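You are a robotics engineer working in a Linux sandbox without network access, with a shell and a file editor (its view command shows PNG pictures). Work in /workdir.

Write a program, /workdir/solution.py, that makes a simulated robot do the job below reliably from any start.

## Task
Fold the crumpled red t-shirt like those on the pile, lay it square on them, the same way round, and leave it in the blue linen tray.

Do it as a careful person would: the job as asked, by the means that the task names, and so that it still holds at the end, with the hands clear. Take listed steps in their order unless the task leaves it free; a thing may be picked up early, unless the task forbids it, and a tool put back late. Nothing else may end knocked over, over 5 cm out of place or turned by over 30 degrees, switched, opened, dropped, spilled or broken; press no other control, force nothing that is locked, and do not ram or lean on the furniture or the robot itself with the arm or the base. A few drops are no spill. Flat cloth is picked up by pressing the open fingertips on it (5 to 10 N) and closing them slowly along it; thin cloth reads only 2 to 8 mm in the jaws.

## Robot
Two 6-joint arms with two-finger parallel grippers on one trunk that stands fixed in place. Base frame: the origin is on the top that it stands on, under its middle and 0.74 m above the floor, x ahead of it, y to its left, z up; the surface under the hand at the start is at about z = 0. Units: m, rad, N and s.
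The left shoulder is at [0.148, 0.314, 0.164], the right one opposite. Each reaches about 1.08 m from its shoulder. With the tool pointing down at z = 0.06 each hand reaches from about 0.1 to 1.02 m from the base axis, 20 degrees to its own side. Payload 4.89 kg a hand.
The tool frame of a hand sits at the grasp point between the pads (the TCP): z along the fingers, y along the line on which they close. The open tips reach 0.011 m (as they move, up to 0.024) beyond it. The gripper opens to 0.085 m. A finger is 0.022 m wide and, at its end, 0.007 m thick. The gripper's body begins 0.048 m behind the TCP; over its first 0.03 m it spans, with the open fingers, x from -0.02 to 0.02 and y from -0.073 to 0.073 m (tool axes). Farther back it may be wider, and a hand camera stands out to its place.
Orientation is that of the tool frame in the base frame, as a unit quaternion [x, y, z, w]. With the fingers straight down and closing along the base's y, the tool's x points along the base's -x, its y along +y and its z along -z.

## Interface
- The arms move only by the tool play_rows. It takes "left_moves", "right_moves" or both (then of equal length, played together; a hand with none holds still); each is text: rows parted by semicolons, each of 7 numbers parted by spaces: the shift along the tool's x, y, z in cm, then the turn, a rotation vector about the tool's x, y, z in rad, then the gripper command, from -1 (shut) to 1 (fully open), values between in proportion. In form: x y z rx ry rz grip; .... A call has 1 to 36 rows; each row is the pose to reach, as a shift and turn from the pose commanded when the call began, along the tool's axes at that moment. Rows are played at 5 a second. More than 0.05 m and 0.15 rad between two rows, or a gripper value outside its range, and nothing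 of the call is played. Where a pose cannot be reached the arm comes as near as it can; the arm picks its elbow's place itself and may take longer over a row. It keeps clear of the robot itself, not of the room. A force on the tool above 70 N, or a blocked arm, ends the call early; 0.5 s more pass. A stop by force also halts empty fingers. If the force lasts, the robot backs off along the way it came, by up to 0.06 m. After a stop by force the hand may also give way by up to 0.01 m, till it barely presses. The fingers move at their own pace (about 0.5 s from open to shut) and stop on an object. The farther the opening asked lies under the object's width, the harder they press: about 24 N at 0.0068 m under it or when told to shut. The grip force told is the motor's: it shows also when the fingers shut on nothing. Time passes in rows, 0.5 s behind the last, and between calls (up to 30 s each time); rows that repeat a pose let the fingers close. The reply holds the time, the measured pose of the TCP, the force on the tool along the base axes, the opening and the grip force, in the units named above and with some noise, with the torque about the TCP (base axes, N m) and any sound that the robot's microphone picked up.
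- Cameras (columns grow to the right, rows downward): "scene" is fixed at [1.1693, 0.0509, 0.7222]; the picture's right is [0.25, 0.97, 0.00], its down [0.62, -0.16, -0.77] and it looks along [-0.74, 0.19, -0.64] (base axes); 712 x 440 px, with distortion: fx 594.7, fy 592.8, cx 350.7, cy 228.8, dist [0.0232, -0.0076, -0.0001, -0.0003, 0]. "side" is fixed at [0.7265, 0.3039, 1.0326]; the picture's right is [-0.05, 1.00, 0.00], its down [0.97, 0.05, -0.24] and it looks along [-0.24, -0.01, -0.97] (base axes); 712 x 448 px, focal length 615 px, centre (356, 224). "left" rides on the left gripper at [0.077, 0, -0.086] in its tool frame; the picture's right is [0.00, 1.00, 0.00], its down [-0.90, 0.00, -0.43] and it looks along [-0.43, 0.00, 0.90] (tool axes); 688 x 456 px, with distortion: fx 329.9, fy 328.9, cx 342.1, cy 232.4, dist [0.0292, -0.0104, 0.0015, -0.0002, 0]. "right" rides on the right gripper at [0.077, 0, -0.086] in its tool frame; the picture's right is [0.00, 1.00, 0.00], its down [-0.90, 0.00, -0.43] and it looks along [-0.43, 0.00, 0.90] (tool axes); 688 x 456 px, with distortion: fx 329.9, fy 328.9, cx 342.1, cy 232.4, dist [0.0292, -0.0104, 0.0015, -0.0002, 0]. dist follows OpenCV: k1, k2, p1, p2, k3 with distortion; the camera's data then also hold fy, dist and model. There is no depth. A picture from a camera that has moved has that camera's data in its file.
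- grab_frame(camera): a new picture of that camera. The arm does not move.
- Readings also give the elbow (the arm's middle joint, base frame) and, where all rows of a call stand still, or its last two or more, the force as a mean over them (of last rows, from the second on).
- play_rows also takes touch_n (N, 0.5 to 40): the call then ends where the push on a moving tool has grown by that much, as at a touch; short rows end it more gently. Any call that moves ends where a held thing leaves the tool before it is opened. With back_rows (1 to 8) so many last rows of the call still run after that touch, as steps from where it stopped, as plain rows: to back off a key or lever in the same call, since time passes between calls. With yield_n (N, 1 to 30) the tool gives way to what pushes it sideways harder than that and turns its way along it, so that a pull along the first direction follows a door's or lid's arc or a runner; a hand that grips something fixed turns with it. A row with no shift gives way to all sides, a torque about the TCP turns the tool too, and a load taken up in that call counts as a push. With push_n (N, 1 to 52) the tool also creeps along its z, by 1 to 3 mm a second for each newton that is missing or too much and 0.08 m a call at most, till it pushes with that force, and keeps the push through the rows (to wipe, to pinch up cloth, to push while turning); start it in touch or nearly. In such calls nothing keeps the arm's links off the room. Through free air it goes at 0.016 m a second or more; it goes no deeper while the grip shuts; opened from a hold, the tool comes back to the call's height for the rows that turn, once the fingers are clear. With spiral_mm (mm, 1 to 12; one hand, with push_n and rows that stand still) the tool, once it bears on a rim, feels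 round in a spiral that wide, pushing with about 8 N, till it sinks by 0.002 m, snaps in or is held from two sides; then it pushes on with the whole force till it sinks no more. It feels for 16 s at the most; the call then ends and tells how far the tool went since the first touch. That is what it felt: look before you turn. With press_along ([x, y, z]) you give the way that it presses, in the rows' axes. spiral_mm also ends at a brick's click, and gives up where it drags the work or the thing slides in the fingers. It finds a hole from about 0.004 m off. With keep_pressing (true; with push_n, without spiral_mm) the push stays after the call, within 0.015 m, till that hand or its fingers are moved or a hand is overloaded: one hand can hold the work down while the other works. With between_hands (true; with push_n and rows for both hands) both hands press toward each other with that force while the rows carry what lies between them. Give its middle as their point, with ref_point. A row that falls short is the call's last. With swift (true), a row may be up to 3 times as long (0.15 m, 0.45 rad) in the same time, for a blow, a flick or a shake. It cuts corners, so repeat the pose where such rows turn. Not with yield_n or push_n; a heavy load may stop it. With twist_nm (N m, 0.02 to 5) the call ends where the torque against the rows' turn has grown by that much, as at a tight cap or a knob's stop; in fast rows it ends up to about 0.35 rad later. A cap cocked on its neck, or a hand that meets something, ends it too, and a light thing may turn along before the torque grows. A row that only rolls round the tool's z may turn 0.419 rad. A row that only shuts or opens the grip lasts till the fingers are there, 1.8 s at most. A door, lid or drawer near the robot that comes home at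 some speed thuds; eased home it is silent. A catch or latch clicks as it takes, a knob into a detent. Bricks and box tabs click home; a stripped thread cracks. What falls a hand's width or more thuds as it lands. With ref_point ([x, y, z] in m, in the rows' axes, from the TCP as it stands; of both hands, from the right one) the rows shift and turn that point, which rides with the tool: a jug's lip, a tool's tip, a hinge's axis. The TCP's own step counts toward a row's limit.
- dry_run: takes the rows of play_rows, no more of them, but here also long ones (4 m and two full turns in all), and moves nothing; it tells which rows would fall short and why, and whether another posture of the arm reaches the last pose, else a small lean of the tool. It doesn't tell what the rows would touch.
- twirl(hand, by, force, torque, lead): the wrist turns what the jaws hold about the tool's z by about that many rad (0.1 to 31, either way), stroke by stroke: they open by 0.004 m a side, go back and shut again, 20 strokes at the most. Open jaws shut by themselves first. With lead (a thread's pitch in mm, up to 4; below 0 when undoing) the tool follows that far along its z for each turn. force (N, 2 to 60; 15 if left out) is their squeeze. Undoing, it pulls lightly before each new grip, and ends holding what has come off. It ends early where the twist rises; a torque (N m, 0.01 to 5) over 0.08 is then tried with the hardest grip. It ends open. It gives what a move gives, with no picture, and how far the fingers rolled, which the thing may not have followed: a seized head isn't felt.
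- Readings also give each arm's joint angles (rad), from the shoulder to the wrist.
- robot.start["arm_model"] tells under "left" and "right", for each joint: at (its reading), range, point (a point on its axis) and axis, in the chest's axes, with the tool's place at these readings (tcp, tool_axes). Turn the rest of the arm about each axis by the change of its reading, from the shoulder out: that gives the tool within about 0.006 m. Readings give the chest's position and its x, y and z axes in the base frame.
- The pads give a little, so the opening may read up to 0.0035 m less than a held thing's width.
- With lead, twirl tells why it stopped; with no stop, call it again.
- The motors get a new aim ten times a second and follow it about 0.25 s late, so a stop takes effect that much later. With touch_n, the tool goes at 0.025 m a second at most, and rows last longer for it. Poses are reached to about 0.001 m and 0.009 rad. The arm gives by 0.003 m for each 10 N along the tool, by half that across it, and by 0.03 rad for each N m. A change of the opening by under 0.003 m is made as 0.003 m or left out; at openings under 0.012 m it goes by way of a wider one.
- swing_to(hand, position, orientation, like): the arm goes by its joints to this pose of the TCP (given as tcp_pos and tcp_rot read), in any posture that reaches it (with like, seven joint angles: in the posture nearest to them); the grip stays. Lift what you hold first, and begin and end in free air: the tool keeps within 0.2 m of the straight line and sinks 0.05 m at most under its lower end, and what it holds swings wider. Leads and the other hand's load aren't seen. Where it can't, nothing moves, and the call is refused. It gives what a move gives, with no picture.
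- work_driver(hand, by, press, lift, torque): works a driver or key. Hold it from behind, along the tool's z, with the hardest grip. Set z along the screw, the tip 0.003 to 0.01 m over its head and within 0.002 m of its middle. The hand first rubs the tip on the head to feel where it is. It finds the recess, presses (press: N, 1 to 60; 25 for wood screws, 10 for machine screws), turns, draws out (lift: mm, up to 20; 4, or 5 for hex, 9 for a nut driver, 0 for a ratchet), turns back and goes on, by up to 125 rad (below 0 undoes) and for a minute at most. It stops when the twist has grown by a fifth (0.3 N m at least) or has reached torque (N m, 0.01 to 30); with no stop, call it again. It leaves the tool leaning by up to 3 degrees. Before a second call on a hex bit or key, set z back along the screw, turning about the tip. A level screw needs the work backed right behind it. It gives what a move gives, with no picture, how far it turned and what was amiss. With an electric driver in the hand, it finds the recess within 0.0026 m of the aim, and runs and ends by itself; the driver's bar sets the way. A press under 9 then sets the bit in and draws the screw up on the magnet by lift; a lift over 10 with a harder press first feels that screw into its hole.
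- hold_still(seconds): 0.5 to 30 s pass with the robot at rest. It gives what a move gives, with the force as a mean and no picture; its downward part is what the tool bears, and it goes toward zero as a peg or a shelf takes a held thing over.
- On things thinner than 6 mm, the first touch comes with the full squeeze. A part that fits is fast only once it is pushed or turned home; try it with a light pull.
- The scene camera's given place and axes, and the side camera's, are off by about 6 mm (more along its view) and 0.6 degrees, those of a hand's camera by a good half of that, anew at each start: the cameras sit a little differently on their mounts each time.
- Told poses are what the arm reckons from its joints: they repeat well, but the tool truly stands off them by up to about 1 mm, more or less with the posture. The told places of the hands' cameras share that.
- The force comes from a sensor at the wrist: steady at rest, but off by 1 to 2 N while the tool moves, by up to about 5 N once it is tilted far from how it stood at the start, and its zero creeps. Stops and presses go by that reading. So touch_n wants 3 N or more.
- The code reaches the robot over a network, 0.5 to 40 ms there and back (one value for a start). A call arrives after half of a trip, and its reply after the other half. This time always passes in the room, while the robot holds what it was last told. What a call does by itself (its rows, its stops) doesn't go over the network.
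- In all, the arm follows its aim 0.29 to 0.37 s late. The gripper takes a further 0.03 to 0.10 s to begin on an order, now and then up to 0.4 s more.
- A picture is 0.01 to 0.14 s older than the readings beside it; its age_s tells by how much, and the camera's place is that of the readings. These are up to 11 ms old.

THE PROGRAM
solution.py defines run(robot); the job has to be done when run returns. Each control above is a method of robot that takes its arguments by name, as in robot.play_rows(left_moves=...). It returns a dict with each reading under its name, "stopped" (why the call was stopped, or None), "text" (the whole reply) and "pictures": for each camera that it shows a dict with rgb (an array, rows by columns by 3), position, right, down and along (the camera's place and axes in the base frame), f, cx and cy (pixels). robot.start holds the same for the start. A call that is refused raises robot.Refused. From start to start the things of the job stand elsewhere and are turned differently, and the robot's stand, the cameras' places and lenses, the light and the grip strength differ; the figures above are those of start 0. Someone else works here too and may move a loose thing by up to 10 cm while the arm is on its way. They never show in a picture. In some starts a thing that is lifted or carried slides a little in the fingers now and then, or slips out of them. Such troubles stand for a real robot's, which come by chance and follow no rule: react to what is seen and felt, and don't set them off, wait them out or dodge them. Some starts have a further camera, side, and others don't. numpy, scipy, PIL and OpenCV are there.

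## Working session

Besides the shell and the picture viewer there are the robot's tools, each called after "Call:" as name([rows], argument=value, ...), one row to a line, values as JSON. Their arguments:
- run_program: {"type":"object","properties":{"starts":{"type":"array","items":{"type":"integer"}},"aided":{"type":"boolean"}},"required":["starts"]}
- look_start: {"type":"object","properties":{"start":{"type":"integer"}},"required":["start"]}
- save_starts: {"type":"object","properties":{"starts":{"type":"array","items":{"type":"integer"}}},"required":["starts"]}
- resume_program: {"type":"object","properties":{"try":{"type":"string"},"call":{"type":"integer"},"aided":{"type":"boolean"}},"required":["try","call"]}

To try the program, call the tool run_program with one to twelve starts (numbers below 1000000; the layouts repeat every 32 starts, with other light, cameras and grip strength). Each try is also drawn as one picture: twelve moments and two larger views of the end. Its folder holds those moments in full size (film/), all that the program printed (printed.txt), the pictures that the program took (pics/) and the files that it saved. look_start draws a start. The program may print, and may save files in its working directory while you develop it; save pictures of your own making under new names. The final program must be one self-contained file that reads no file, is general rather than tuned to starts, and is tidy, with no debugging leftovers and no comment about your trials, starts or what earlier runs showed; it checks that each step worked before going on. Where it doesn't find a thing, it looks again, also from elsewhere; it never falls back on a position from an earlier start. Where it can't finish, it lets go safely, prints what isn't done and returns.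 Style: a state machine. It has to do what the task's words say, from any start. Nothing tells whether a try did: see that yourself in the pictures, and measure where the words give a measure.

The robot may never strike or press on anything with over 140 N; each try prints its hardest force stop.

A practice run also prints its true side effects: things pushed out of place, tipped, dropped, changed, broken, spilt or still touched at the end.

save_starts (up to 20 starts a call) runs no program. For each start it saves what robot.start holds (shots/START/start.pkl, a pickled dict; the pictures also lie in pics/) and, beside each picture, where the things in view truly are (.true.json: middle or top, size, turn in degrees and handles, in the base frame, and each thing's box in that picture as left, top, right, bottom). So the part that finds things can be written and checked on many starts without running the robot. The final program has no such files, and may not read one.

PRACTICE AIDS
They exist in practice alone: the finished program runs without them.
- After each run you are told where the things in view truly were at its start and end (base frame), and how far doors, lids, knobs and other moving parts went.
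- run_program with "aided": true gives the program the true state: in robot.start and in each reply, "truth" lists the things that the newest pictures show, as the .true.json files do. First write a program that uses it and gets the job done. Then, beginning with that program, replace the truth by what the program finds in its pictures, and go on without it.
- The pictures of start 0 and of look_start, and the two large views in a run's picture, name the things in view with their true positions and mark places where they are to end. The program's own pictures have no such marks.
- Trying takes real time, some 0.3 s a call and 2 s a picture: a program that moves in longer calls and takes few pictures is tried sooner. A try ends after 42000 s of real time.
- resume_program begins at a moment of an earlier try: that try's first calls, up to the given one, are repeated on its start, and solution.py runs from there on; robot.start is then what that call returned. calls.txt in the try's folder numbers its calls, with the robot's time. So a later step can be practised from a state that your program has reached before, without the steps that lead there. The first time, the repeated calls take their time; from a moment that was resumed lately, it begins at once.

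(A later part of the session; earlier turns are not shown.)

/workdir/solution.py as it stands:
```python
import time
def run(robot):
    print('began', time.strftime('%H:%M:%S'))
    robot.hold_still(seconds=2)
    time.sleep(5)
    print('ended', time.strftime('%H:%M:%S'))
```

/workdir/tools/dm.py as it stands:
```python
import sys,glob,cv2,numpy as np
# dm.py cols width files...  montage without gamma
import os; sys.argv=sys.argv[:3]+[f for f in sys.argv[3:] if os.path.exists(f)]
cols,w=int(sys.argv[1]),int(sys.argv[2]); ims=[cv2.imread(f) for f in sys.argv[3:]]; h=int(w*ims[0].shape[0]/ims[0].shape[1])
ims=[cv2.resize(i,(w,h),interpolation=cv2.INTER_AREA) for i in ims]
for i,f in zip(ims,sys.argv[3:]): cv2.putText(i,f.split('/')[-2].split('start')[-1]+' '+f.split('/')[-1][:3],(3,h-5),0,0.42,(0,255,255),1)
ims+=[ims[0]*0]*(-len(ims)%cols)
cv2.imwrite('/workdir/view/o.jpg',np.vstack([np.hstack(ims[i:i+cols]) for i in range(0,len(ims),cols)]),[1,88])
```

```bash
cd /workdir; cat sim/cloth.py | head -80; for f in sim/t[1-5].py; do echo "=== $f"; head -c 1500 $f; done
```

```text
import numpy as np, cv2
from scipy.spatial import Delaunay
import jit
HALF=[(0.233,0),(0.24,0.406),(0.292,0.387),(0.375,0.503),(0.208,0.603),(0.075,0.65),(0.03,0.632)]
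OUT=np.array(HALF+[(-x,y) for x,y in HALF[::-1]])
def mesh(h=0.023):
    B=[]; key=[]
    for a,b in zip(OUT,np.roll(OUT,-1,0)):
        n=max(1,round(np.linalg.norm(b-a)/h)); key.append(len(B)); B+=[a+(b-a)*k/n for k in range(n)]
    c=(OUT*1000).astype(np.float32); ins=lambda p:cv2.pointPolygonTest(c,(float(p[0]*1000),float(p[1]*1000)),True)/1000
    rg=np.random.default_rng(0); I=[]
    for j,y in enumerate(np.arange(h*0.866,0.7,h*0.866)):
        for x in np.arange(-20,20)*h+(j%2)*h/2:
            if ins((x,y))>0.5*h: I.append(np.array([x,y])+rg.normal(0,h*0.07,2))
    U=np.array(B+I); t=Delaunay(U).simplices
    cr=lambda t:(U[t[:,1],0]-U[t[:,0],0])*(U[t[:,2],1]-U[t[:,0],1])-(U[t[:,1],1]-U[t[:,0],1])*(U[t[:,2],0]-U[t[:,0],0])
    t=t[[ins(U[k].mean(0))>0.002 for k in t]]; f=cr(t)<0; t[f]=t[f][:,::-1]
    return U,t,key,len(B)
UV,tri,KEY,NBND=mesh(); N=len(UV); NT=len(tri)
ed={}
for t in tri:
    for k in range(3): ed.setdefault(tuple(sorted((t[k],t[(k+1)%3]))),[]).append(t[(k+2)%3])
el=list(ed); np.random.default_rng(1).shuffle(el); el=[tuple(e) for e in el]
f4=lambda *s:np.zeros(s,'f4'); i4=lambda *s:np.zeros(s,'i4')
TR=tri.astype('i4').copy(); E=np.array(el,'i4'); NE=len(E); EL=np.linalg.norm(UV[E[:,0]]-UV[E[:,1]],axis=1).astype('f4')
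BI=np.array([[*e,*ed[e]] for e in el if len(ed[e])==2],'i4'); NB=len(BI); BK=f4(NB,4)
for k,q in enumerate(BI):
    w=np.linalg.svd(np.c_[UV[q],np.ones(4)].T)[2][-1]; BK[k]=w/np.linalg.norm(w)
U4=f4(N,4); U4[:,:2]=UV
X=f4(N,4); D=f4(N,4); V=f4(N,4); W=np.ones(N,'f4'); XR=f4(N,4); NRM=f4(N,4)
PIN=-np.ones(N,'i4'); PT=f4(N,4); PV=f4(N,4); FH=f4(3,4); NOC=i4(N)
MC=60000; CAND=i4(MC,5); ACT=i4(MC,4); AW=f4(MC,4); AN=f4(MC,4); CNT=i4(4)
BOX=f4(8,4,4); CYL=f4(4,4); PAR=f4(16)
GS=4096; HEAD=i4(GS); NXT=i4(NE+NT); CEN=f4(NE+NT,4); TMP=f4(4,4)
DT=1/3000; TH=0.005; MARG=0.009; CELL=0.045
PAR[:7]=[0.55,0.5,1.0,2.5,1500,0.003,0.002]   # mu table, mu cloth, drag, normal drag, bending, bend damping
IW,IH=712,456; ZB=f4(IH,IW); ID=i4(IH,IW); BA=f4(IH,IW,4); RT=f4(20000,3,4)
SRC='''
def hsh(x:i,y:i,z:i)->i:
    return (x*73+y*619+z*1931)&4095
def ptri(p:v,a:v,b:v,c:v)->v:
    ab=b-a; ac=c-a; ap=p-a; d1=dot(ab,ap); d2=dot(ac,ap); aa=dot(ab,ab); bb=dot(ac,ac); m=dot(ab,ac)
    if d1<=0 and d2<=0: return vec(1,0,0)
    d3=d1-aa; d4=d2-m
    if d3>=0 and d4<=d3: return vec(0,1,0)
    vc=d1*d4-d3*d2
    if vc<=0 and d1>=0 and d3<=0: return vec(1-d1/aa,d1/aa,0)
    d5=d1-m; d6=d2-bb
    if d6>=0 and d5<=d6: return vec(0,0,1)
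    vb=d5*d2-d1*d6
    if vb<=0 and d2>=0 and d6<=0: return vec(1-d2/bb,0,d2/bb)
    va=d3*d6-d5*d4
    if va<=0 and d4>=d3 and d5>=d6:
        w=(d4-d3)/(d4-d3+d5-d6+1e-20); return vec(0,1-w,w)
    s=1/(va+vb+vc+1e-30)
    return vec(va*s,vb*s,vc*s)
def pseg(a:v,b:v,c:v,d:v)->v:
    u=b-a; w=d-c; r=a-c; A=dot(u,u); B=dot(u,w); Cc=dot(w,w); e=dot(u,r); f=dot(w,r); den=A*Cc-B*B
    s=min(1.0,max(0.0,(B*f-e*Cc)/(den+1e-14))); t=min(1.0,max(0.0,(B*s+f)/Cc)); s=min(1.0,max(0.0,(B*t-e)/A))
    return vec(1-s,s,t-1,-t)
def wts(k:i,a:v,b:v,c:v,d:v)->v:
    if k: return pseg(a,b,c,d)
    w=ptri(a,b,c,d)
    return vec(1,-w.x,-w.y,-w.z)
def addc(k:i,a:i,b:i,c:i,d:i):
    w=wts(k,X[a],X[b],X[c],X[d]); r=X[a]*w.x+X[b]*w.y+X[c]*w.z+X[d]*w.w; n=CNT[0]
    if dot(r,r)<(TH+MARG)*(TH+MARG) and n<MC:
        u=U4[a]*w.x+U4[b]*w.y+U4[c]*w.z+U4[d]*w.w
        if dot(u,u)>dot(r,r)*1.3+0.00003:
            CAND[n,0]=a; CAND[n,1]=b; CAND[n,2]=c; CAND[n,3]=d; CAND[n,4]=k; CNT[0]=n+1
def broad():
    CNT[0]=0; CNT[2]+=1
    for m in range(2):
        for k in range(GS): HEAD[k]=-1
        for t in range(NE if m else NT):
            if m: c=(X[E[t,0]]+X[E[t,1]])*0.5
            else: c=(X[TR[t,0]]+X[TR[t,1]]+X[TR[t,2]])*0.333333
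            CEN[t]=c; g=floor(c/CELL); h=hsh(int(g.x),int(g.y),int(g.z)); NXT[t]=HEAD[h]; HEAD[h]=t
        for i in range(NE if m else N):
            if m: p=CEN[i]
=== sim/t1.py
from world import *
import io,contextlib
w=World(int(sys.argv[1]),out=1); w.every=1.6; b=ns['Bot'](w); b.log=lambda *a:None; t0=time.time()
key=lambda k:X[C.KEY[k],:3].astype(float)
def pinch(h,p): b.pinch(**{h:p},z=max(0.0215,0),n=1); print(w.hold[h] and len(w.hold[h][0]))
b.go('c',dict(left=[0.35,0.5,0.4])); pinch('right',key(0))
b.go('lift',dict(right=[0.6,0.0,0.3]),dict(right=[0.5,0.1,0.87])); print(w.F)
b.go('lay',dict(right=[0.5,0.15,0.83]),dict(right=[0.5,-0.3,0.5],v=0.08))
pinch('left',key(10)); 
L=lambda x,z,ww,**k:dict(right=[x,-0.08-ww/2,z],left=[x,-0.08+ww/2,z],dir=0,**k)
b.go('lift',L(0.55,0.45,0.5),L(0.6,0.6,0.7),L(0.6,0.6,0.77,v=0.03)); print(w.F)
b.go('lay',L(0.75,0.5,0.77,v=0.08),L(0.3,0.04,0.77,v=0.07)); b.release('left','right'); w.frames.append(w.top())
print(w.t,time.time()-t0,w.notes); w.save('/workdir/view/o.jpg',4)
=== sim/t2.py
from world import *
w=World(int(sys.argv[1]),out=1); w.every=1.2; b=ns['Bot'](w); b.log=lambda *a:None; t0=time.time(); down=ns['down']
X[:,0]=0.45+UV[:,0]; X[:,1]=-0.4+UV[:,1]; X[:,2]=0.003; V[:]=0
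def L(x,z,ww=0.61,yaw=1.57,yc=-0.08,**k):
    b.yaw={'left':yaw,'right':-yaw}; return dict(right=[x,yc-ww/2,z],left=[x,yc+ww/2,z],dir=0,**k)
b.go('c',L(0.59,0.15)); w.frames=[]; b.pinch(right=[0.593,-0.385],left=[0.593,0.225],n=1); print([w.hold[h] and len(w.hold[h][0]) for h in H])
b.go('lift',L(0.59,0.08,v=0.04),L(0.62,0.55,v=0.07)); print(w.F)
b.go('z',L(0.62,0.52,v=0.04),L(0.45,0.38,v=0.05),L(0.33,0.33,v=0.05),L(0.35,0.31,v=0.03),L(0.5,0.2,v=0.05),L(0.635,0.03,v=0.05)); b.release('left','right'); w.frames.append(w.top())
d=X[np.argmin(np.linalg.norm(UV-[0,0.303],axis=1))]; m=np.abs(X[:,1]-d[1])<0.02; x0,x1=X[m,0].min(),X[m,0].max(); print(x0,x1,x1-x0,d)
def M(c,a,z,ww,**k):
    e=np.array([math.cos(a),math.sin(a),0]); b.yaw={'left':a-1.57,'right':a-1.57}; return dict(left=np.array([*c,z])+e*ww/2,right=np.array([*c,z])-e*ww/2,**k)
c=[(x0+x1)/2,d[1]]; ww=x1-x0-0.03
b.go('c',M(c,0,0.15,ww)); b.pinch(left=[x1-0.015,d[1]],right=[x0+0.015,d[1]],z=0.025,n=1); print([w.hold[h] and len(w.hold[h][0]) for h in H])
b.go('lift',M(c,0,0.45,ww,v=0.07),M([0.42,0.1],0.8,0.45,ww,v=0.06),M([0.36,0.38],1.57,0.45,ww,v=0.06))
P=w.pile
b.go('lay',M([P[0]-0.2,P[1]],1.57,0.45,ww,v=0.04),M([P[0]-0.05,P[1]],1.57,0.3,ww,v=0.05),M([P[0]+0.175,P[1]],1.57,0.075,ww,v=0.05));  b.release('left','right'); w.fra=== sim/t3.py
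from world import *
out=[]
for kb in (2500,600):
  for ins in (0.015,0.035,0.05,0.065):
    w=World(0,out=1); w.every=99; b=ns['Bot'](w); b.log=lambda *a:None; down=ns['down']; C.PAR[4]=kb
    X[:,0]=0.45+UV[:,0]; X[:,1]=-0.4+UV[:,1]; X[:,2]=0.003; V[:]=0
    def L(x,z,ww=0.61,yaw=1.57,yc=-0.08,**k):
        b.yaw={'left':yaw,'right':-yaw}; return dict(right=[x,yc-ww/2,z],left=[x,yc+ww/2,z],dir=0,**k)
    b.go('c',L(0.59,0.15)); w.frames=[]; b.pinch(right=[0.593,-0.385],left=[0.593,0.225],n=1)
    b.go('lift',L(0.59,0.08,v=0.04),L(0.62,0.55,v=0.07))
    b.go('z',L(0.62,0.52,v=0.04),L(0.45,0.38,v=0.05),L(0.33,0.33,v=0.05),L(0.35,0.31,v=0.03),L(0.5,0.2,v=0.05),L(0.635,0.03,v=0.05)); b.release('left','right'); hs=X[:,2].max()
    d=X[np.argmin(np.linalg.norm(UV-[0,0.303],axis=1))]; m=np.abs(X[:,1]-d[1])<0.02; x0,x1=X[m,0].min(),X[m,0].max()
    def M(c,a,z,ww,**k):
        e=np.array([math.cos(a),math.sin(a),0]); b.yaw={'left':a+3.14,'right':a}; return dict(left=(np.array([*c,z])+e*ww/2,down(a+3.14,0.2,a+3.14)),right=(np.array([*c,z])-e*ww/2,down(a,0.2,a)),**k)
    c=[(x0+x1)/2,d[1]]; ww=x1-x0-2*ins; ns['apart']=lambda a,b:1
    b.go('c',M(c,0,0.15,ww,g=0),M(c,0,0.024,ww,v=0.04),M(c,0,0.024,ww,g=-1),M(c,0,0.026,ww,n=3))
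    b.go('lift',M(c,0,0.45,ww,v=0.07),M([0.42,0.1],0.8,0.45,ww,v=0.06),M([0.36,0.38],1.57,0.45,ww,v=0.06))
    P=w.pile
    b.go('lay',M([P[0]-0.2,P[1]],1.57,0.45,ww,v=0.04)); w.film()
    b.go('lay',M([P[0]-0.05,P[1]],1.57,0.3,ww,v=0.05),M([P[0]+0.165,P[1]],1.57=== sim/t4.py
from world import *
w=World(22,out=1); w.every=2.4; b=ns['Bot'](w); b.log=lambda *a:None; down=ns['down']; ns['apart']=lambda a,b:1
X[:,0]=0.5+UV[:,0]; X[:,1]=0.2-UV[:,1]; X[:,2]=0.003; V[:]=0   # face down, collar at -y, side A (u<0) near
P=lambda h,x,y,z,yaw=1.57:{h:([x,y,z],down(yaw if h=='left' else -yaw))}
def two(l,r,**k): return dict(P('left',*l),**P('right',*r),**k)
def take(pts,z=0.0215,**k):
    at=lambda zz,**k:dict({h:([p[0],p[1],zz],down(p[2])) for h,p in pts.items()},**k)
    b.go('p',at(0.1,g=0),at(z,v=0.04),at(z,n=2),at(z,g=-1),at(z+0.002,n=3)); print([w.hold[h] and len(w.hold[h][0]) for h in H])
take(dict(left=(0.27,0.188,1.57),right=(0.16,-0.325,-1.57))); w.frames=[]
xf=0.357
legs=[two((xf-0.087*math.cos(a),0.188,0.025+0.075*math.sin(a)),(xf-0.197*math.cos(a),-0.325,0.025+0.16*math.sin(a)),v=0.045) for a in np.linspace(0,math.pi,9)[1:]]
legs[-1]=two((xf+0.08,0.188,0.03),(xf+0.19,-0.325,0.035),v=0.045)
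b.go('f',*legs); b.release('left','right'); w.frames.append(w.top())
x0=np.percentile(X[:,0],1); print(x0)
b.go('away',P('left',0.45,0.35,0.25))
take(dict(right=(x0+0.012,0.188,-1.57)))
y0=0.188; y1=0.2-0.6
b.go('h',*[dict(P('right',x0+0.012,(y0+y1)/2+(y0-y1)/2*math.cos(a),0.035+0.2*math.sin(a)),v=0.08) for a in np.linspace(0,math.pi,9)[1:]])
b.go('re',dict(P('right',x0+0.012,y1,0.026),v=0.02),dict(P('right',x0+0.012,y1,0.026),g=0,n=2),dict(P('right',x0+0.012,y1,0.024),n=2),dict(P('right',x0+0.012,y1,0.024),g=-1),dict(P('right',x0+0.012,y1,0.026),n=3)); w.frame=== sim/t5.py
from world import *
w=World(22,out=1); w.every=99; b=ns['Bot'](w); b.log=lambda *a:None; down=ns['down']; ns['apart']=lambda a,b:1
X[:,0]=0.5+UV[:,0]; X[:,1]=0.2-UV[:,1]; X[:,2]=0.003; V[:]=0   # face down, collar at -y, side A (u<0) near
at=lambda u,v:X[np.argmin(np.linalg.norm(UV-[u,v],axis=1)),:3].astype(float)
P=lambda h,x,y,z,yaw=1.57:{h:([x,y,z],down(yaw if h=='left' else -yaw))}
def two(l,r,**k): return dict(P('left',*l),**P('right',*r),**k)
def take(pts,z=0.0215,**k):
    at=lambda zz,**k:dict({h:([p[0],p[1],zz],down(p[2])) for h,p in pts.items()},**k)
    b.go('p',at(0.1,g=0),at(z,v=0.04),at(z,n=2),at(z,g=-1),at(z+0.002,n=3))
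take(dict(left=(0.27,0.188,1.57),right=(0.16,-0.325,-1.57))); w.frames=[]
xf=0.357
legs=[two((xf-0.087*math.cos(a),0.188,0.025+0.04*math.sin(a)),(xf-0.197*math.cos(a),-0.325,0.025+0.11*math.sin(a)),v=0.045) for a in np.linspace(0,math.pi,9)[1:]]
legs[-1]=two((xf+0.065,0.188,0.03),(xf+0.175,-0.325,0.035),v=0.045)
b.go('f',*legs); b.release('left','right'); w.frames.append(w.top(np.array([0.5,-0.1,0])))
x0=np.percentile(X[:,0],1); print(x0,at(0,.3)); hb=at(.242,0); y0=0.188; y1=0.2-0.6
take(dict(right=(x0+0.012,0.188,-1.57),left=(hb[0]-0.012,0.188,1.57)))
b.go('h',*[two((hb[0]-0.012,(y0+y1)/2+(y0-y1)/2*math.cos(a),0.035+0.2*math.sin(a)),(x0+0.012,(y0+y1)/2+(y0-y1)/2*math.cos(a),0.035+0.2*math.sin(a)),v=0.08) for a in np.linspace(0,math.pi,9)[1:]])
b.release('left','right'); w.frames.append(w.top(np.array([0.5,-0.1,0])))
m=X[:,0]<x0+0.035; yf=X[m,1
```

```bash
cd /workdir; sed -n 1,20p src_v1/c_job.py; sed -n 95,104p src_v1/c_job.py; sed -n 143,232p src_v1/c_job.py; sed -n '/^def run/,$p' runs/005_start0/solution.py | head -120
```

```text
# ---------------------------------------------------------------- where to work

SIDE_FOLD = PILE_HALF[1]
CROSS_FOLD = SHIRT_LENGTH - 2 * PILE_HALF[0]
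DIAGONAL = 0.7
HOVER = 0.1
FAST, CARRY, SLOW = 0.55, 0.33, 0.15
HANG_PLACE = np.array([0.48, 0.0])
CAMERA = np.array([0.077, 0, -0.086 - FINGERTIP])
PLACES = Frame(*(lambda x, y, angle: (np.c_[x.ravel(), y.ravel()], angle.ravel()))(
    *np.meshgrid(np.arange(0.1, 0.85, 0.02), np.arange(-0.45, 0.55, 0.02), np.arange(-24, 24) * PI / 24)))

# How the held shirt comes to lie: the two held points, the way that the hands draw it, how far it
# trails behind them and what it covers.
Layout = namedtuple("Layout", "ends way depth cover")


def ramp(value, easy, limit):


def held_places(layout, back, height, slope):
    """Where the hands are, some way back from their last places, while the cloth below them has that slope."""
    way = unit(layout.way)
    leads = {hand: end @ way - min(e @ way for e in layout.ends.values()) for hand, end in layout.ends.items()}
    return {hand: np.array([*(layout.ends[hand] + (leads[hand] * (math.cos(slope) - 1) - back) * way),
                            height + leads[hand] * math.sin(slope)]) for hand in HANDS}



def flat_layout(corners):
    """The layout of a shirt that is held by both corners of its hem, or by those of one side."""
    (_, side), (_, other) = corners.values()
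    way, depth = (side * PI / 2, 0.55) if side == other else (PI, 0.65)
    return Layout({hand: grasp_place(corner) for hand, corner in corners.items()}, way, depth, COVER)


def rough_layouts(span):
    """The layouts of a shirt that is held by any two points."""
    depth = np.interp(span, [0.5, 0.72], [0.62, 0.47])
    cover = cover_points(np.array([[0, span / 2], [0, -span / 2], [-depth, -0.17], [-depth, 0.17]]))
    return [Layout({"left": np.array([0, y]), "right": np.array([0, -y])}, 0.0, depth, cover)
            for y in (span / 2, -span / 2)]


def pair_step(speed, left, right, grip=SHUT, leans=ANY_LEAN, pause=0.0):
    """A step of both hands, which head along the line between them."""
    yaw = wrap(bearing(np.subtract(left, right)), PI / 2)
    return Step(speed, {"left": Aim(left, yaw, grip, leans), "right": Aim(right, yaw, grip, leans)}, pause)


def lifted(points, height):
    return {hand: np.array([*point[:2], height]) for hand, point in points.items()}


def descent(points, height=0.003):
    """Steps that bring the half open fingers of both hands down on two places."""
    return [pair_step(speed, **lifted(points, z), grip=AJAR, leans=BOTH_TIPS_DOWN)
            for speed, z in [(FAST, height + HOVER), (0.25, height + 0.025), (0.08, height)]]


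def spaced(middle, angle, span, height):
    return lifted({"left": middle + unit(angle) * span / 2, "right": middle - unit(angle) * span / 2}, height)


def swing(points, target, heights):
    """Steps that carry two held points to a target in a turn about their middle."""
    (a, u), (b, v) = (((p["left"] + p["right"])[:2] / 2, (p["left"] - p["right"])[:2]) for p in (points, target))
    start, end = wrap(bearing(u), PI / 2), wrap(bearing(v), PI / 2)
    return [pair_step(CARRY, **spaced(a + (b - a) * share, start + (end - start) * share,
                                      length(u) + (length(v) - length(u)) * share, height))
            for share, height in heights]


def lay_steps(points, layout, frame):
    """Steps that take the hanging shirt out, let it down and draw it flat."""
    depth, steps = layout.depth, []
    for speed, *stage in [(CARRY, depth + 0.05, depth + 0.04, PI / 2), (CARRY, 0.88 * depth, 0.66 * depth, 1.0),
                          (0.38, 0.42 * depth, 0.29 * depth, 0.5), (0.3, 0.06, 0.035, 0.1), (SLOW, 0, 0.008, 0)]:
        ends = {hand: np.array([*frame.world(p), p[2]]) for hand, p in held_places(layout, *stage).items()}
        if steps:
            steps.append(pair_step(speed, **ends))
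        else:
            steps = swing(points, ends, [(share, depth + 0.08) for share in (0.02, 0.33, 0.66)])
            steps.append(pair_step(speed, **ends, pause=0.4))
    return steps


def arc_steps(points, targets, rise, height):
    """Steps that turn two pinched points over to their targets in low arcs."""
    steps = []
    for angle in np.linspace(0, PI, 7)[1:]:
        ends = {hand: np.array([*(p + (targets[hand] - p) * (1 - math.cos(angle)) / 2),
                                height + rise * length(targets[hand] - p) * math.sin(angle)])
                for hand, p in points.items()}
        steps.append(pair_step(SLOW if angle > 3 else 0.28, **ends))
    return steps


def drape_steps(points, collar_hand, side, pile, beyond):
    """Steps that lift the half folded shirt by its folded side and let it down on the pile in a zigzag.

    beyond tells how much farther the shirt goes past the collar's hand than past the other one.
    """
    span = length(points["left"] - points["right"])
    order = 1 if collar_hand == "right" else -1

    def over(across, height):
        return spaced(pile.world([beyond / 2, -side * across]), pile.angle + (order < 0) * PI, span + 0.01,
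                      PILE_TOP + height)

    steps = swing(points, over(-0.08, 0.52), [(0.05, 0.2), (0.15, 0.45), (0.4, 0.57), (0.7, 0.57)])
    for speed, across, height, pause in [(CARRY, -0.08, 0.52, 1.0), (0.2, 0.18, 0.29, 0.2), (0.2, 0.02, 0.18, 0),
                                         (0.2, -0.09, 0.07, 0), (0.1, -0.125, 0.022, 0)]:
        steps.append(pair_step(speed, **over(across, height), pause=pause))
    return steps


def push_ways(tray, axis, distance):
def run(robot):
    b=Bot(robot); T=shirt(robot.start); n=np.array(T['neck']); c=np.array(T['centre'])
    v=V[variant(robot,V)]; print('variant',v,time.strftime('%H:%M:%S'))
    u=(n-c); u[2]=0; u/=np.linalg.norm(u); w=np.array([-u[1],u[0],0])
    b.go('clear',dict(left=[0.35,0.5,0.4]))
    if v[0]=='sleeve':
        p=np.array(T['own_corners'][3]); b.pinch(right=p)
        b.go('lift',dict(right=[p[0],p[1],0.3]),dict(right=[0.5,0.0,0.9]))
        if v[1]<2:
            b.go('lay',dict(right=[0.5,0.25,0.82],v=0.07),dict(right=[0.5,0.1,0.45]),dict(right=[0.5,-0.42,0.1],v=0.08)) if v[1]==0 else \
            b.go('lay',dict(right=[0.8,0.1,0.75],v=0.07),dict(right=[0.65,0.0,0.45]),dict(right=[0.35,-0.42,0.1],v=0.08))
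            b.look('scene','side','left')
            b.pinch(left=b.T['own_corners'][2])
        else:
            b.go('hang',dict(right=[0.5,-0.05,1.0])); robot.hold_still(seconds=0.5); b.look('scene')
            q=np.array(b.T['own_corners'][2]); d=q-BASE['left']; a=math.atan2(d[1],d[0]); f=np.array([math.cos(a),math.sin(a),0])
            R=down(a,1.2,a); q[2]+=0.02
            b.go('reach',dict(left=(q-0.2*f,R),g=0.5 if v[1]==2 else 0.0)); b.look('left','scene')
            q=np.array(b.T['own_corners'][2]); q[2]+=0.015
            b.go('take',dict(left=(q,R),v=0.06),dict(left=(q+0.002*f,R),g=-1,n=3,v=0.04)); b.look('left','scene')
        lay2(b,0.68)
    elif v[0]=='collar':
        p=n+0.008*u+v[1]*w; b.yaw['right']=-0.3 if v[1]==0 else 0.0
        b.pinch(right=p,g=-0.3,z=0.023)
        b.go('lift',dict(right=[p[0],p[1],0.3]),dict(right=[0.5,-0.08,0.85]))
        for cp in ([0.5,0.35,0.7],):
            b.go('view',dict(left=aim([0.5,-0.08,0.55],cp),g=1)); b.look('left')
        b.go('clear',dict(left=[0.4,0.5,0.4]))
        if v[2]>0: b.go('lay',dict(right=[0.82,-0.08,0.72],v=0.08),dict(right=[0.6,-0.08,0.4]),dict(right=[0.2,-0.08,0.035],v=0.07))
        else: b.go('lay',dict(right=[0.25,-0.12,0.72],v=0.08),dict(right=[0.4,-0.1,0.4]),dict(right=[0.8,-0.08,0.035],v=0.07))
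        b.release('right'); top(b)
    elif v[0]=='hem':
        p=np.array(T['own_corners'][0]); b.pinch(right=p)
        b.go('lift',dict(right=[p[0],p[1],0.3]),dict(right=[0.5,0.0,0.9]))
        b.go('lay',dict(right=[0.5,0.25,0.82],v=0.07),dict(right=[0.5,0.1,0.45]),dict(right=[0.5,-0.45,0.1],v=0.08))
        b.look('scene','side','left')
        b.pinch(left=b.T['own_corners'][1 if v[1]==0 else 2])
        lay2(b,0.47 if v[1]==0 else 0.76)
    else:
        p=n+0.008*u; b.yaw={'left':-PI/2,'right':PI/2}
        a=math.atan2(w[1],w[0])
        RL,RR=down(a,0.4,a),down(a+PI,0.4,a+PI)
        pl,pr=p-0.03*w,p+0.03*w
        at=lambda z,**k:dict(left=([pl[0],pl[1],z],RL),right=([pr[0],pr[1],z],RR),**k)
        b.go('down',at(0.14,g=-0.2),at(0.04,v=0.06),at(0.026,v=0.01)); b.look('left','right','scene')
        b.go('pinch',at(0.023,v=0.01),at(0.026,g=-1,n=4,v=0.01),at(0.027,v=0.01))
        lay2(b,0.22)
```

```bash
cd /workdir; cat runs/009_start3/log.txt | cut -c1-190 | sed -n '/STATE spread/,$p' | head -120
```

```text
 2057s t= 68.7 #44 STATE spread
 2101s t= 76.1 #45   play  | [0.361, 0.266, 0.027] F[-1.6, 0.1, 7.5] g0.0428 | [0.757, 0.076, 0.026] F[-0.3, -0.9, 2.4] g0.0428
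 2386s t= 82.5 #46   play push_n | [0.362, 0.266, 0.029] F[0.4, -0.8, 7.2] g0.0067 | [0.757, 0.076, 0.028] F[-0.7, -1.0, 7.0] g0.0032
 2627s t= 89.2 #47   play  | [0.517, 0.451, 0.618] F[-1.8, -0.8, 0.2] g0.0036 | [0.096, 0.188, 0.746] F[1.3, -1.8, -2.8] g0.0032
 2855s t= 95.3 #49   play  | [0.755, 0.037, 0.034] F[-0.3, -1.2, 2.7] g0.0036 | [0.274, -0.089, 0.036] F[1.3, -1.2, 3.2] g0.0032
 2914s t= 96.9 #51   play  | [0.757, 0.036, 0.142] F[-0.1, 0.0, -0.2] g0.0424 | [0.273, -0.091, 0.141] F[-0.4, 0.4, 0.6] g0.0433
 2914s t= 96.9 #51 STATE fold_hem
 2949s t=100.5 #52   play  | [0.44, 0.177, 0.579] F[0.4, 0.6, 0.2] g0.0853 | [0.441, -0.276, 0.58] F[-0.8, 0.8, -0.6] g0.0853
 2951s t=100.5 #53     truth open 0.61 neck [0.223, -0.158, 0.002] own [[0.638, 0.295, 0.009], [0.752, -0.002, 0.014], [0.265, -0.079, 0.02], [0.22, 0.19, 0.015]] top 0.052
 2953s t=100.5 #54   cloth area 0.201 hidden 0.0000 up False letters False at [0.446, 0.014]
 2953s t=100.5 #54   match (0.796,0.102,-155.8) iou 0.780
 2953s t=100.5 #54   edge from [0.06, 0.0] way (0, 1): 0.011
 2953s t=100.5 #54   edge from [0.18, 0.0] way (0, 1): 0.099
 2953s t=100.5 #54   edge from [0.3, 0.0] way (0, 1): 0.120
 2953s t=100.5 #54   edge from [0.42, 0.0] way (0, 1): 0.128
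 2953s t=100.5 #54   edge from [0.54, 0.0] way (0, 1): 0.141
 2953s t=100.5 #54   edge from [0.55, 0.08] way (1, 0): 0.116
 2953s t=100.5 #54   edge from [0.55, 0.06] way (1, 0): 0.116
 2953s t=100.5 #54   edge from [0.55, -0.06] way (1, 0): 0.081
 2953s t=100.5 #54   edge from [0.55, -0.08] way (1, 0): 0.079
 2953s t=100.5 #54   squared (0.736,0.197,-142.2) bulge 0.031
 2953s t=100.5 #54 STATE spread
 2988s t=105.6 #55   play  | [0.63, 0.265, 0.026] F[0.1, 0.1, -0.2] g0.0433 | [0.24, 0.188, 0.026] F[-1.0, -0.5, 6.6] g0.0433
 3231s t=112.0 #56   play push_n | [0.631, 0.264, 0.026] F[0.8, -0.4, 6.6] g0.0036 | [0.24, 0.188, 0.028] F[0.3, 1.4, 7.5] g0.0048
 3419s t=117.9 #57   play  | [0.924, 0.122, 0.602] F[-0.7, -2.6, -2.0] g0.0036 | [0.8, -0.355, 0.744] F[-1.6, -3.8, -0.5] g0.0032
 3625s t=124.1 #59   play  | [0.485, 0.242, 0.033] F[-1.2, 0.5, 4.1] g0.0032 | [0.48, -0.262, 0.036] F[-2.0, 0.2, 4.1] g0.0032
 3674s t=125.8 #61   play  | [0.483, 0.242, 0.142] F[-0.3, 0.1, -0.2] g0.0424 | [0.483, -0.263, 0.142] F[-0.7, -0.1, 0.2] g0.0424
 3674s t=125.8 #61 STATE fold_hem
 3689s t=128.9 #62   play  | [0.48, 0.137, 0.579] F[0.0, 0.3, 0.2] g0.0853 | [0.481, -0.316, 0.58] F[-0.7, 0.4, -0.5] g0.0853
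 3690s t=128.9 #63     truth open 0.69 neck [0.442, -0.329, 0.002] own [[0.474, 0.255, 0.022], [0.795, 0.192, 0.011], [0.752, -0.362, 0.004], [0.478, -0.277, 0.033]] top 0.04
 3692s t=128.9 #64   cloth area 0.232 hidden 0.0000 up False letters False at [0.546, -0.069]
 3692s t=128.9 #64   match (0.566,0.246,-104.8) iou 0.907
 3692s t=128.9 #64   edge from [0.06, 0.0] way (0, -1): 0.144
 3692s t=128.9 #64   edge from [0.18, 0.0] way (0, -1): 0.143
 3692s t=128.9 #64   edge from [0.3, 0.0] way (0, -1): 0.145
 3692s t=128.9 #64   edge from [0.42, 0.0] way (0, -1): 0.138
 3692s t=128.9 #64   edge from [0.54, 0.0] way (0, -1): 0.126
 3692s t=128.9 #64   edge from [0.55, 0.08] way (1, 0): 0.058
 3692s t=128.9 #64   edge from [0.55, 0.06] way (1, 0): 0.059
 3692s t=128.9 #64   edge from [0.55, -0.06] way (1, 0): 0.061
 3692s t=128.9 #64   edge from [0.55, -0.08] way (1, 0): 0.051
 3692s t=128.9 #64   squared (0.569,0.286,-102.9) bulge 0.006
 3692s t=128.9 #64   edge from [0.07, 0.0] way (0, 1): 0.240
 3692s t=128.9 #64   edge from [0.12, -0.123] way (-1, 0): 0.076
 3692s t=128.9 #64   edge from [0.12, 0.2] way (-1, 0): 0.070
 3717s t=132.4 #65   play  | [0.436, 0.251, 0.027] F[-0.8, 0.2, 4.6] g0.0433 | [0.74, 0.175, 0.027] F[-1.0, -1.4, 6.5] g0.0433
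 3930s t=138.8 #66   play push_n | [0.436, 0.251, 0.029] F[0.5, -0.7, 7.7] g0.0067 | [0.74, 0.175, 0.029] F[-1.7, -1.7, 7.5] g0.0053
 4027s t=141.9 #67   play  | [0.358, -0.173, 0.041] F[-0.3, 0.4, 3.0] g0.0063 | [0.676, -0.24, 0.039] F[0.7, 0.4, 3.0] g0.0032
 4080s t=143.4 #69   play  | [0.358, -0.174, 0.147] F[-0.1, 0.2, -0.9] g0.0424 | [0.674, -0.239, 0.149] F[-0.1, 0.2, 0.2] g0.0424
 4080s t=143.4 #69 STATE measure
 4093s t=145.6 #70   play  | [0.548, -0.052, 0.45] F[0.4, 0.0, -0.2] g0.0853 | [0.548, -0.425, 0.449] F[-0.2, -0.3, -0.3] g0.0853
 4095s t=145.6 #71     truth open 0.42 neck [0.429, -0.325, 0.002] own [[0.395, -0.201, 0.044], [0.696, -0.197, 0.015], [0.758, -0.356, 0.003], [0.476, -0.264, 0.039]] top 0.049
 4097s t=145.6 #72   cloth area 0.140 hidden 0.0000 up False letters False at [0.532, -0.186]
 4097s t=145.6 #72   match (0.616,0.272,-108.8) iou 0.912
 4097s t=145.6 #72   edge from [0.36, 0.0] way (0, -1): 0.150
 4097s t=145.6 #72   edge from [0.42, 0.0] way (0, -1): 0.147
 4097s t=145.6 #72   edge from [0.48, 0.0] way (0, -1): 0.144
 4097s t=145.6 #72   edge from [0.54, 0.0] way (0, -1): 0.134
 4097s t=145.6 #72   edge from [0.55, 0.08] way (1, 0): 0.096
 4097s t=145.6 #72   edge from [0.55, 0.06] way (1, 0): 0.098
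 4097s t=145.6 #72   edge from [0.55, -0.06] way (1, 0): 0.092
 4097s t=145.6 #72   edge from [0.55, -0.08] way (1, 0): 0.094
 4097s t=145.6 #72   squared (0.578,0.288,-103.8) bulge 0.003
 4097s t=145.6 #72   edge from [0.45, -0.1] way (-1, 0): 0.155
 4097s t=145.6 #72   edge from [0.45, 0.1] way (-1, 0): 0.152
 4097s t=145.6 #72   edge from [0.52, 0.0] way (0, -1): 0.141
 4097s t=145.6 #72   edge from [0.328, 0.0] way (0, -1): 0.141
 4097s t=145.6 #72 STATE fetch_tray
 4109s t=149.0 #73   play  | [0.626, 0.501, 0.528] F[-0.5, 0.1, 0.0] g0.0853 | [0.406, -0.42, 0.446] F[0.5, -0.1, 1.2] g0.0853
 4110s t=149.0 #74   tray (0.627,0.522,2.2) seen 1.00
 4121s t=152.3 #75   play  | [0.64, 0.692, 0.065] F[-0.9, -1.2, -1.7] g0.0853 | [0.406, -0.42, 0.446] F[0.2, -0.3, 1.3] g0.0853
 4132s t=155.1 #76   play touch_n | [0.639, 0.702, 0.015] F[-1.0, -0.4, -1.5] g0.0853 | [0.406, -0.42, 0.446] F[0.1, -0.1, 1.2] g0.0853
 4164s t=159.8 #77   play  | [0.652, 0.376, 0.201] F[-1.4, -1.1, -2.1] g0.0853 | [0.406, -0.42, 0.446] F[0.2, 0.0, 1.2] g0.0853
 4170s t=161.5 #78   play  | [0.64, 0.202, 0.528] F[-0.5, 0.2, 0.0] g0.0853 | [0.407, -0.42, 0.445] F[-0.5, 0.2, 1.1] g0.0853
 4174s t=161.5 #79   tray (0.636,0.217,1.7) seen 1.00
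 4174s t=161.5 #79   pile (0.644,0.221,3.4)
 4174s t=161.5 #79 STATE drape
 4211s t=165.4 #80   play  | [0.377, 0.012, 0.032] F[0.0, 0.0, 2.2] g0.0424 | [0.351, -0.18, 0.033] F[0.4, -1.6, 8.3] g0.0428
 4470s t=171.8 #81   play push_n | [0.378, 0.011, 0.033] F[1.5, -0.3, 7.0] g0.0032 | [0.351, -0.181, 0.032] F[0.7, -2.0, 7.9] g0.0027
 4686s t=176.5 #82   play  | [0.804, 0.159, 0.571] F[-0.1, -0.7, -0.4] g0.0027 | [0.597, 0.133, 0.572] F[0.1, -3.1, -0.6] g0.0023
 4936s t=181.5 #84   play  | [0.816, 0.104, 0.088] F[-0.6, 1.0, 0.0] g0.0027 | [0.609, 0.092, 0.086] F[0.2, -0.7, 0.0] g0.0023
 4983s t=183.0 #86   play  | [0.816, 0.105, 0.197] F[-0.3, -0.1, -0.8] g0.0428 | [0.609, 0.09, 0.196] F[-0.2, -0.8, -0.4] g0.0424
 4983s t=183.0 #86 STATE check
 5007s t=185.3 #87   play  | [0.645, 0.416, 0.451] F[0.7, 0.1, 0.3] g0.0853 | [0.643, 0.025, 0.45] F[0.0, -0.7, -1.0] g0.0853
 5008s t=185.3 #88     truth open 0.25 neck [0.873, 0.213, -0.088] own [[0.62, 0.169, 0.046], [0.641, 0.349, 0.045], [0.826, 0.076, 0.023], [0.789, 0.41, 0.009]] top 0.098
 5008s t=185.3 #88     TRUTH [{'name': 'red staff t-shirt', 'centre': [0.821, 0.251, 0.034], 'corners': [[0.617, 0.096, 0.067], [0.867, 0.067, -0.001], [0.921, 0.364, -0.011], [0.635, 0.359,
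 5010s t=185.3 #89 STATE finish
 5018s t=187.6 #90   play  | [0.636, 0.198, 0.529] F[-0.2, 0.3, -0.1] g0.0853 | [0.4, -0.419, 0.447] F[0.2, 0.4, 0.8] g0.0853
 5019s t=187.6 #91   tray (0.641,0.220,2.2) seen 1.00
 5026s t=190.0 #92   play  | [0.649, 0.028, 0.067] F[-0.3, 0.0, -0.9] g0.0853 | [0.4, -0.419, 0.447] F[0.0, -0.3, 1.1] g0.0853
 5036s t=192.8 #93   play touch_n | [0.647, 0.034, 0.014] F[-0.4, -0.1, -0.8] g0.0853 | [0.4, -0.42, 0.447] F[0.1, -0.3, 1.0] g0.0853
 5149s t=197.5 #94   play  | [0.636, 0.3, 0.201] F[-0.3, -0.3, -1.3] g0.0853 | [0.4, -0.42, 0.447] F[0.8, -0.2, 0.8] g0.0853
 5156s t=199.1 #95   play  | [0.629, 0.503, 0.528] F[-0.2, 0.1, 0.2] g0.0853 | [0.401, -0.42, 0.447] F[-0.8, 0.7, 1.3] g0.0853
 5158s t=199.1 #96     truth open 0.18 neck [0.787, 0.29, -0.738] own [[1.03, 0.338, -0.723], [0.928, 0.352, -0.647], [0.802, 0.204, -0.735], [1.021, 0.231, -0.735]] top -0.631
 5158s t=199.1 #96   tray (0.625,0.504,2.2) seen 1.00
 5167s t=201.3 #97   play  | [0.401, 0.421, 0.448] F[-0.1, 0.2, -0.8] g0.0853 | [0.4, -0.42, 0.446] F[0.7, -0.6, 0.3] g0.0853
 5167s t=201.3 #97 END
```

```bash
cd /workdir; grep -n -A14 "^def lay2" runs/005_start0/solution.py; ls runs/008_start7/c0[5-8]* runs/008_start22/c0*spread* runs/008_start0/c0*spread* runs/008_start1/c0*spread*; rm -f view/o.jpg; python3 tools/dm.py 4 450 runs/008_start7/c06[13]* runs/008_start7/c07[35]* runs/008_start0/d0[789]* runs/008_start0/d10* runs/008_start22/d0[5678]*
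```

```text
127:def lay2(b,w,yc=-0.08):
128-    L=lambda x,z,ww=w,**k:dict(right=[x,yc-ww/2,z],left=[x,yc+ww/2,z],dir=0,**k)
129-    b.go('lift',L(0.55,0.45,min(w,0.5)),L(0.6,0.82,w-0.06),L(0.6,0.82,v=0.03))
130-    b.look('scene','left')
131-    b.go('lay',L(0.88,0.72,v=0.08),L(0.8,0.45),L(0.55,0.2,v=0.07),L(0.27,0.035,v=0.06))
132-    b.release('left','right'); top(b)
133-def run(robot):
134-    b=Bot(robot); T=shirt(robot.start); n=np.array(T['neck']); c=np.array(T['centre'])
135-    v=V[variant(robot,V)]; print('variant',v,time.strftime('%H:%M:%S'))
136-    u=(n-c); u[2]=0; u/=np.linalg.norm(u); w=np.array([-u[1],u[0],0])
137-    b.go('clear',dict(left=[0.35,0.5,0.4]))
138-    if v[0]=='sleeve':
139-        p=np.array(T['own_corners'][3]); b.pinch(right=p)
140-        b.go('lift',dict(right=[p[0],p[1],0.3]),dict(right=[0.5,0.0,0.9]))
141-        if v[1]<2:
runs/008_start0/c062_spread.jpg
runs/008_start0/c064_spread.jpg
runs/008_start0/c066_spread.jpg
runs/008_start0/c080_spread.jpg
runs/008_start0/c082_spread.jpg
runs/008_start0/c084_spread.jpg
runs/008_start1/c049_spread.jpg
runs/008_start1/c051_spread.jpg
runs/008_start1/c053_spread.jpg
runs/008_start22/c037_spread.jpg
runs/008_start22/c039_spread.jpg
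runs/008_start22/c041_spread.jpg
runs/008_start22/c049_spread.jpg
runs/008_start22/c051_spread.jpg
runs/008_start22/c053_spread.jpg
runs/008_start7/c051_lay_open.jpg
runs/008_start7/c059_spread.jpg
runs/008_start7/c061_spread.jpg
runs/008_start7/c063_spread.jpg
runs/008_start7/c071_spread.jpg
runs/008_start7/c073_spread.jpg
runs/008_start7/c075_spread.jpg
runs/008_start7/c083_fold_side.jpg
```

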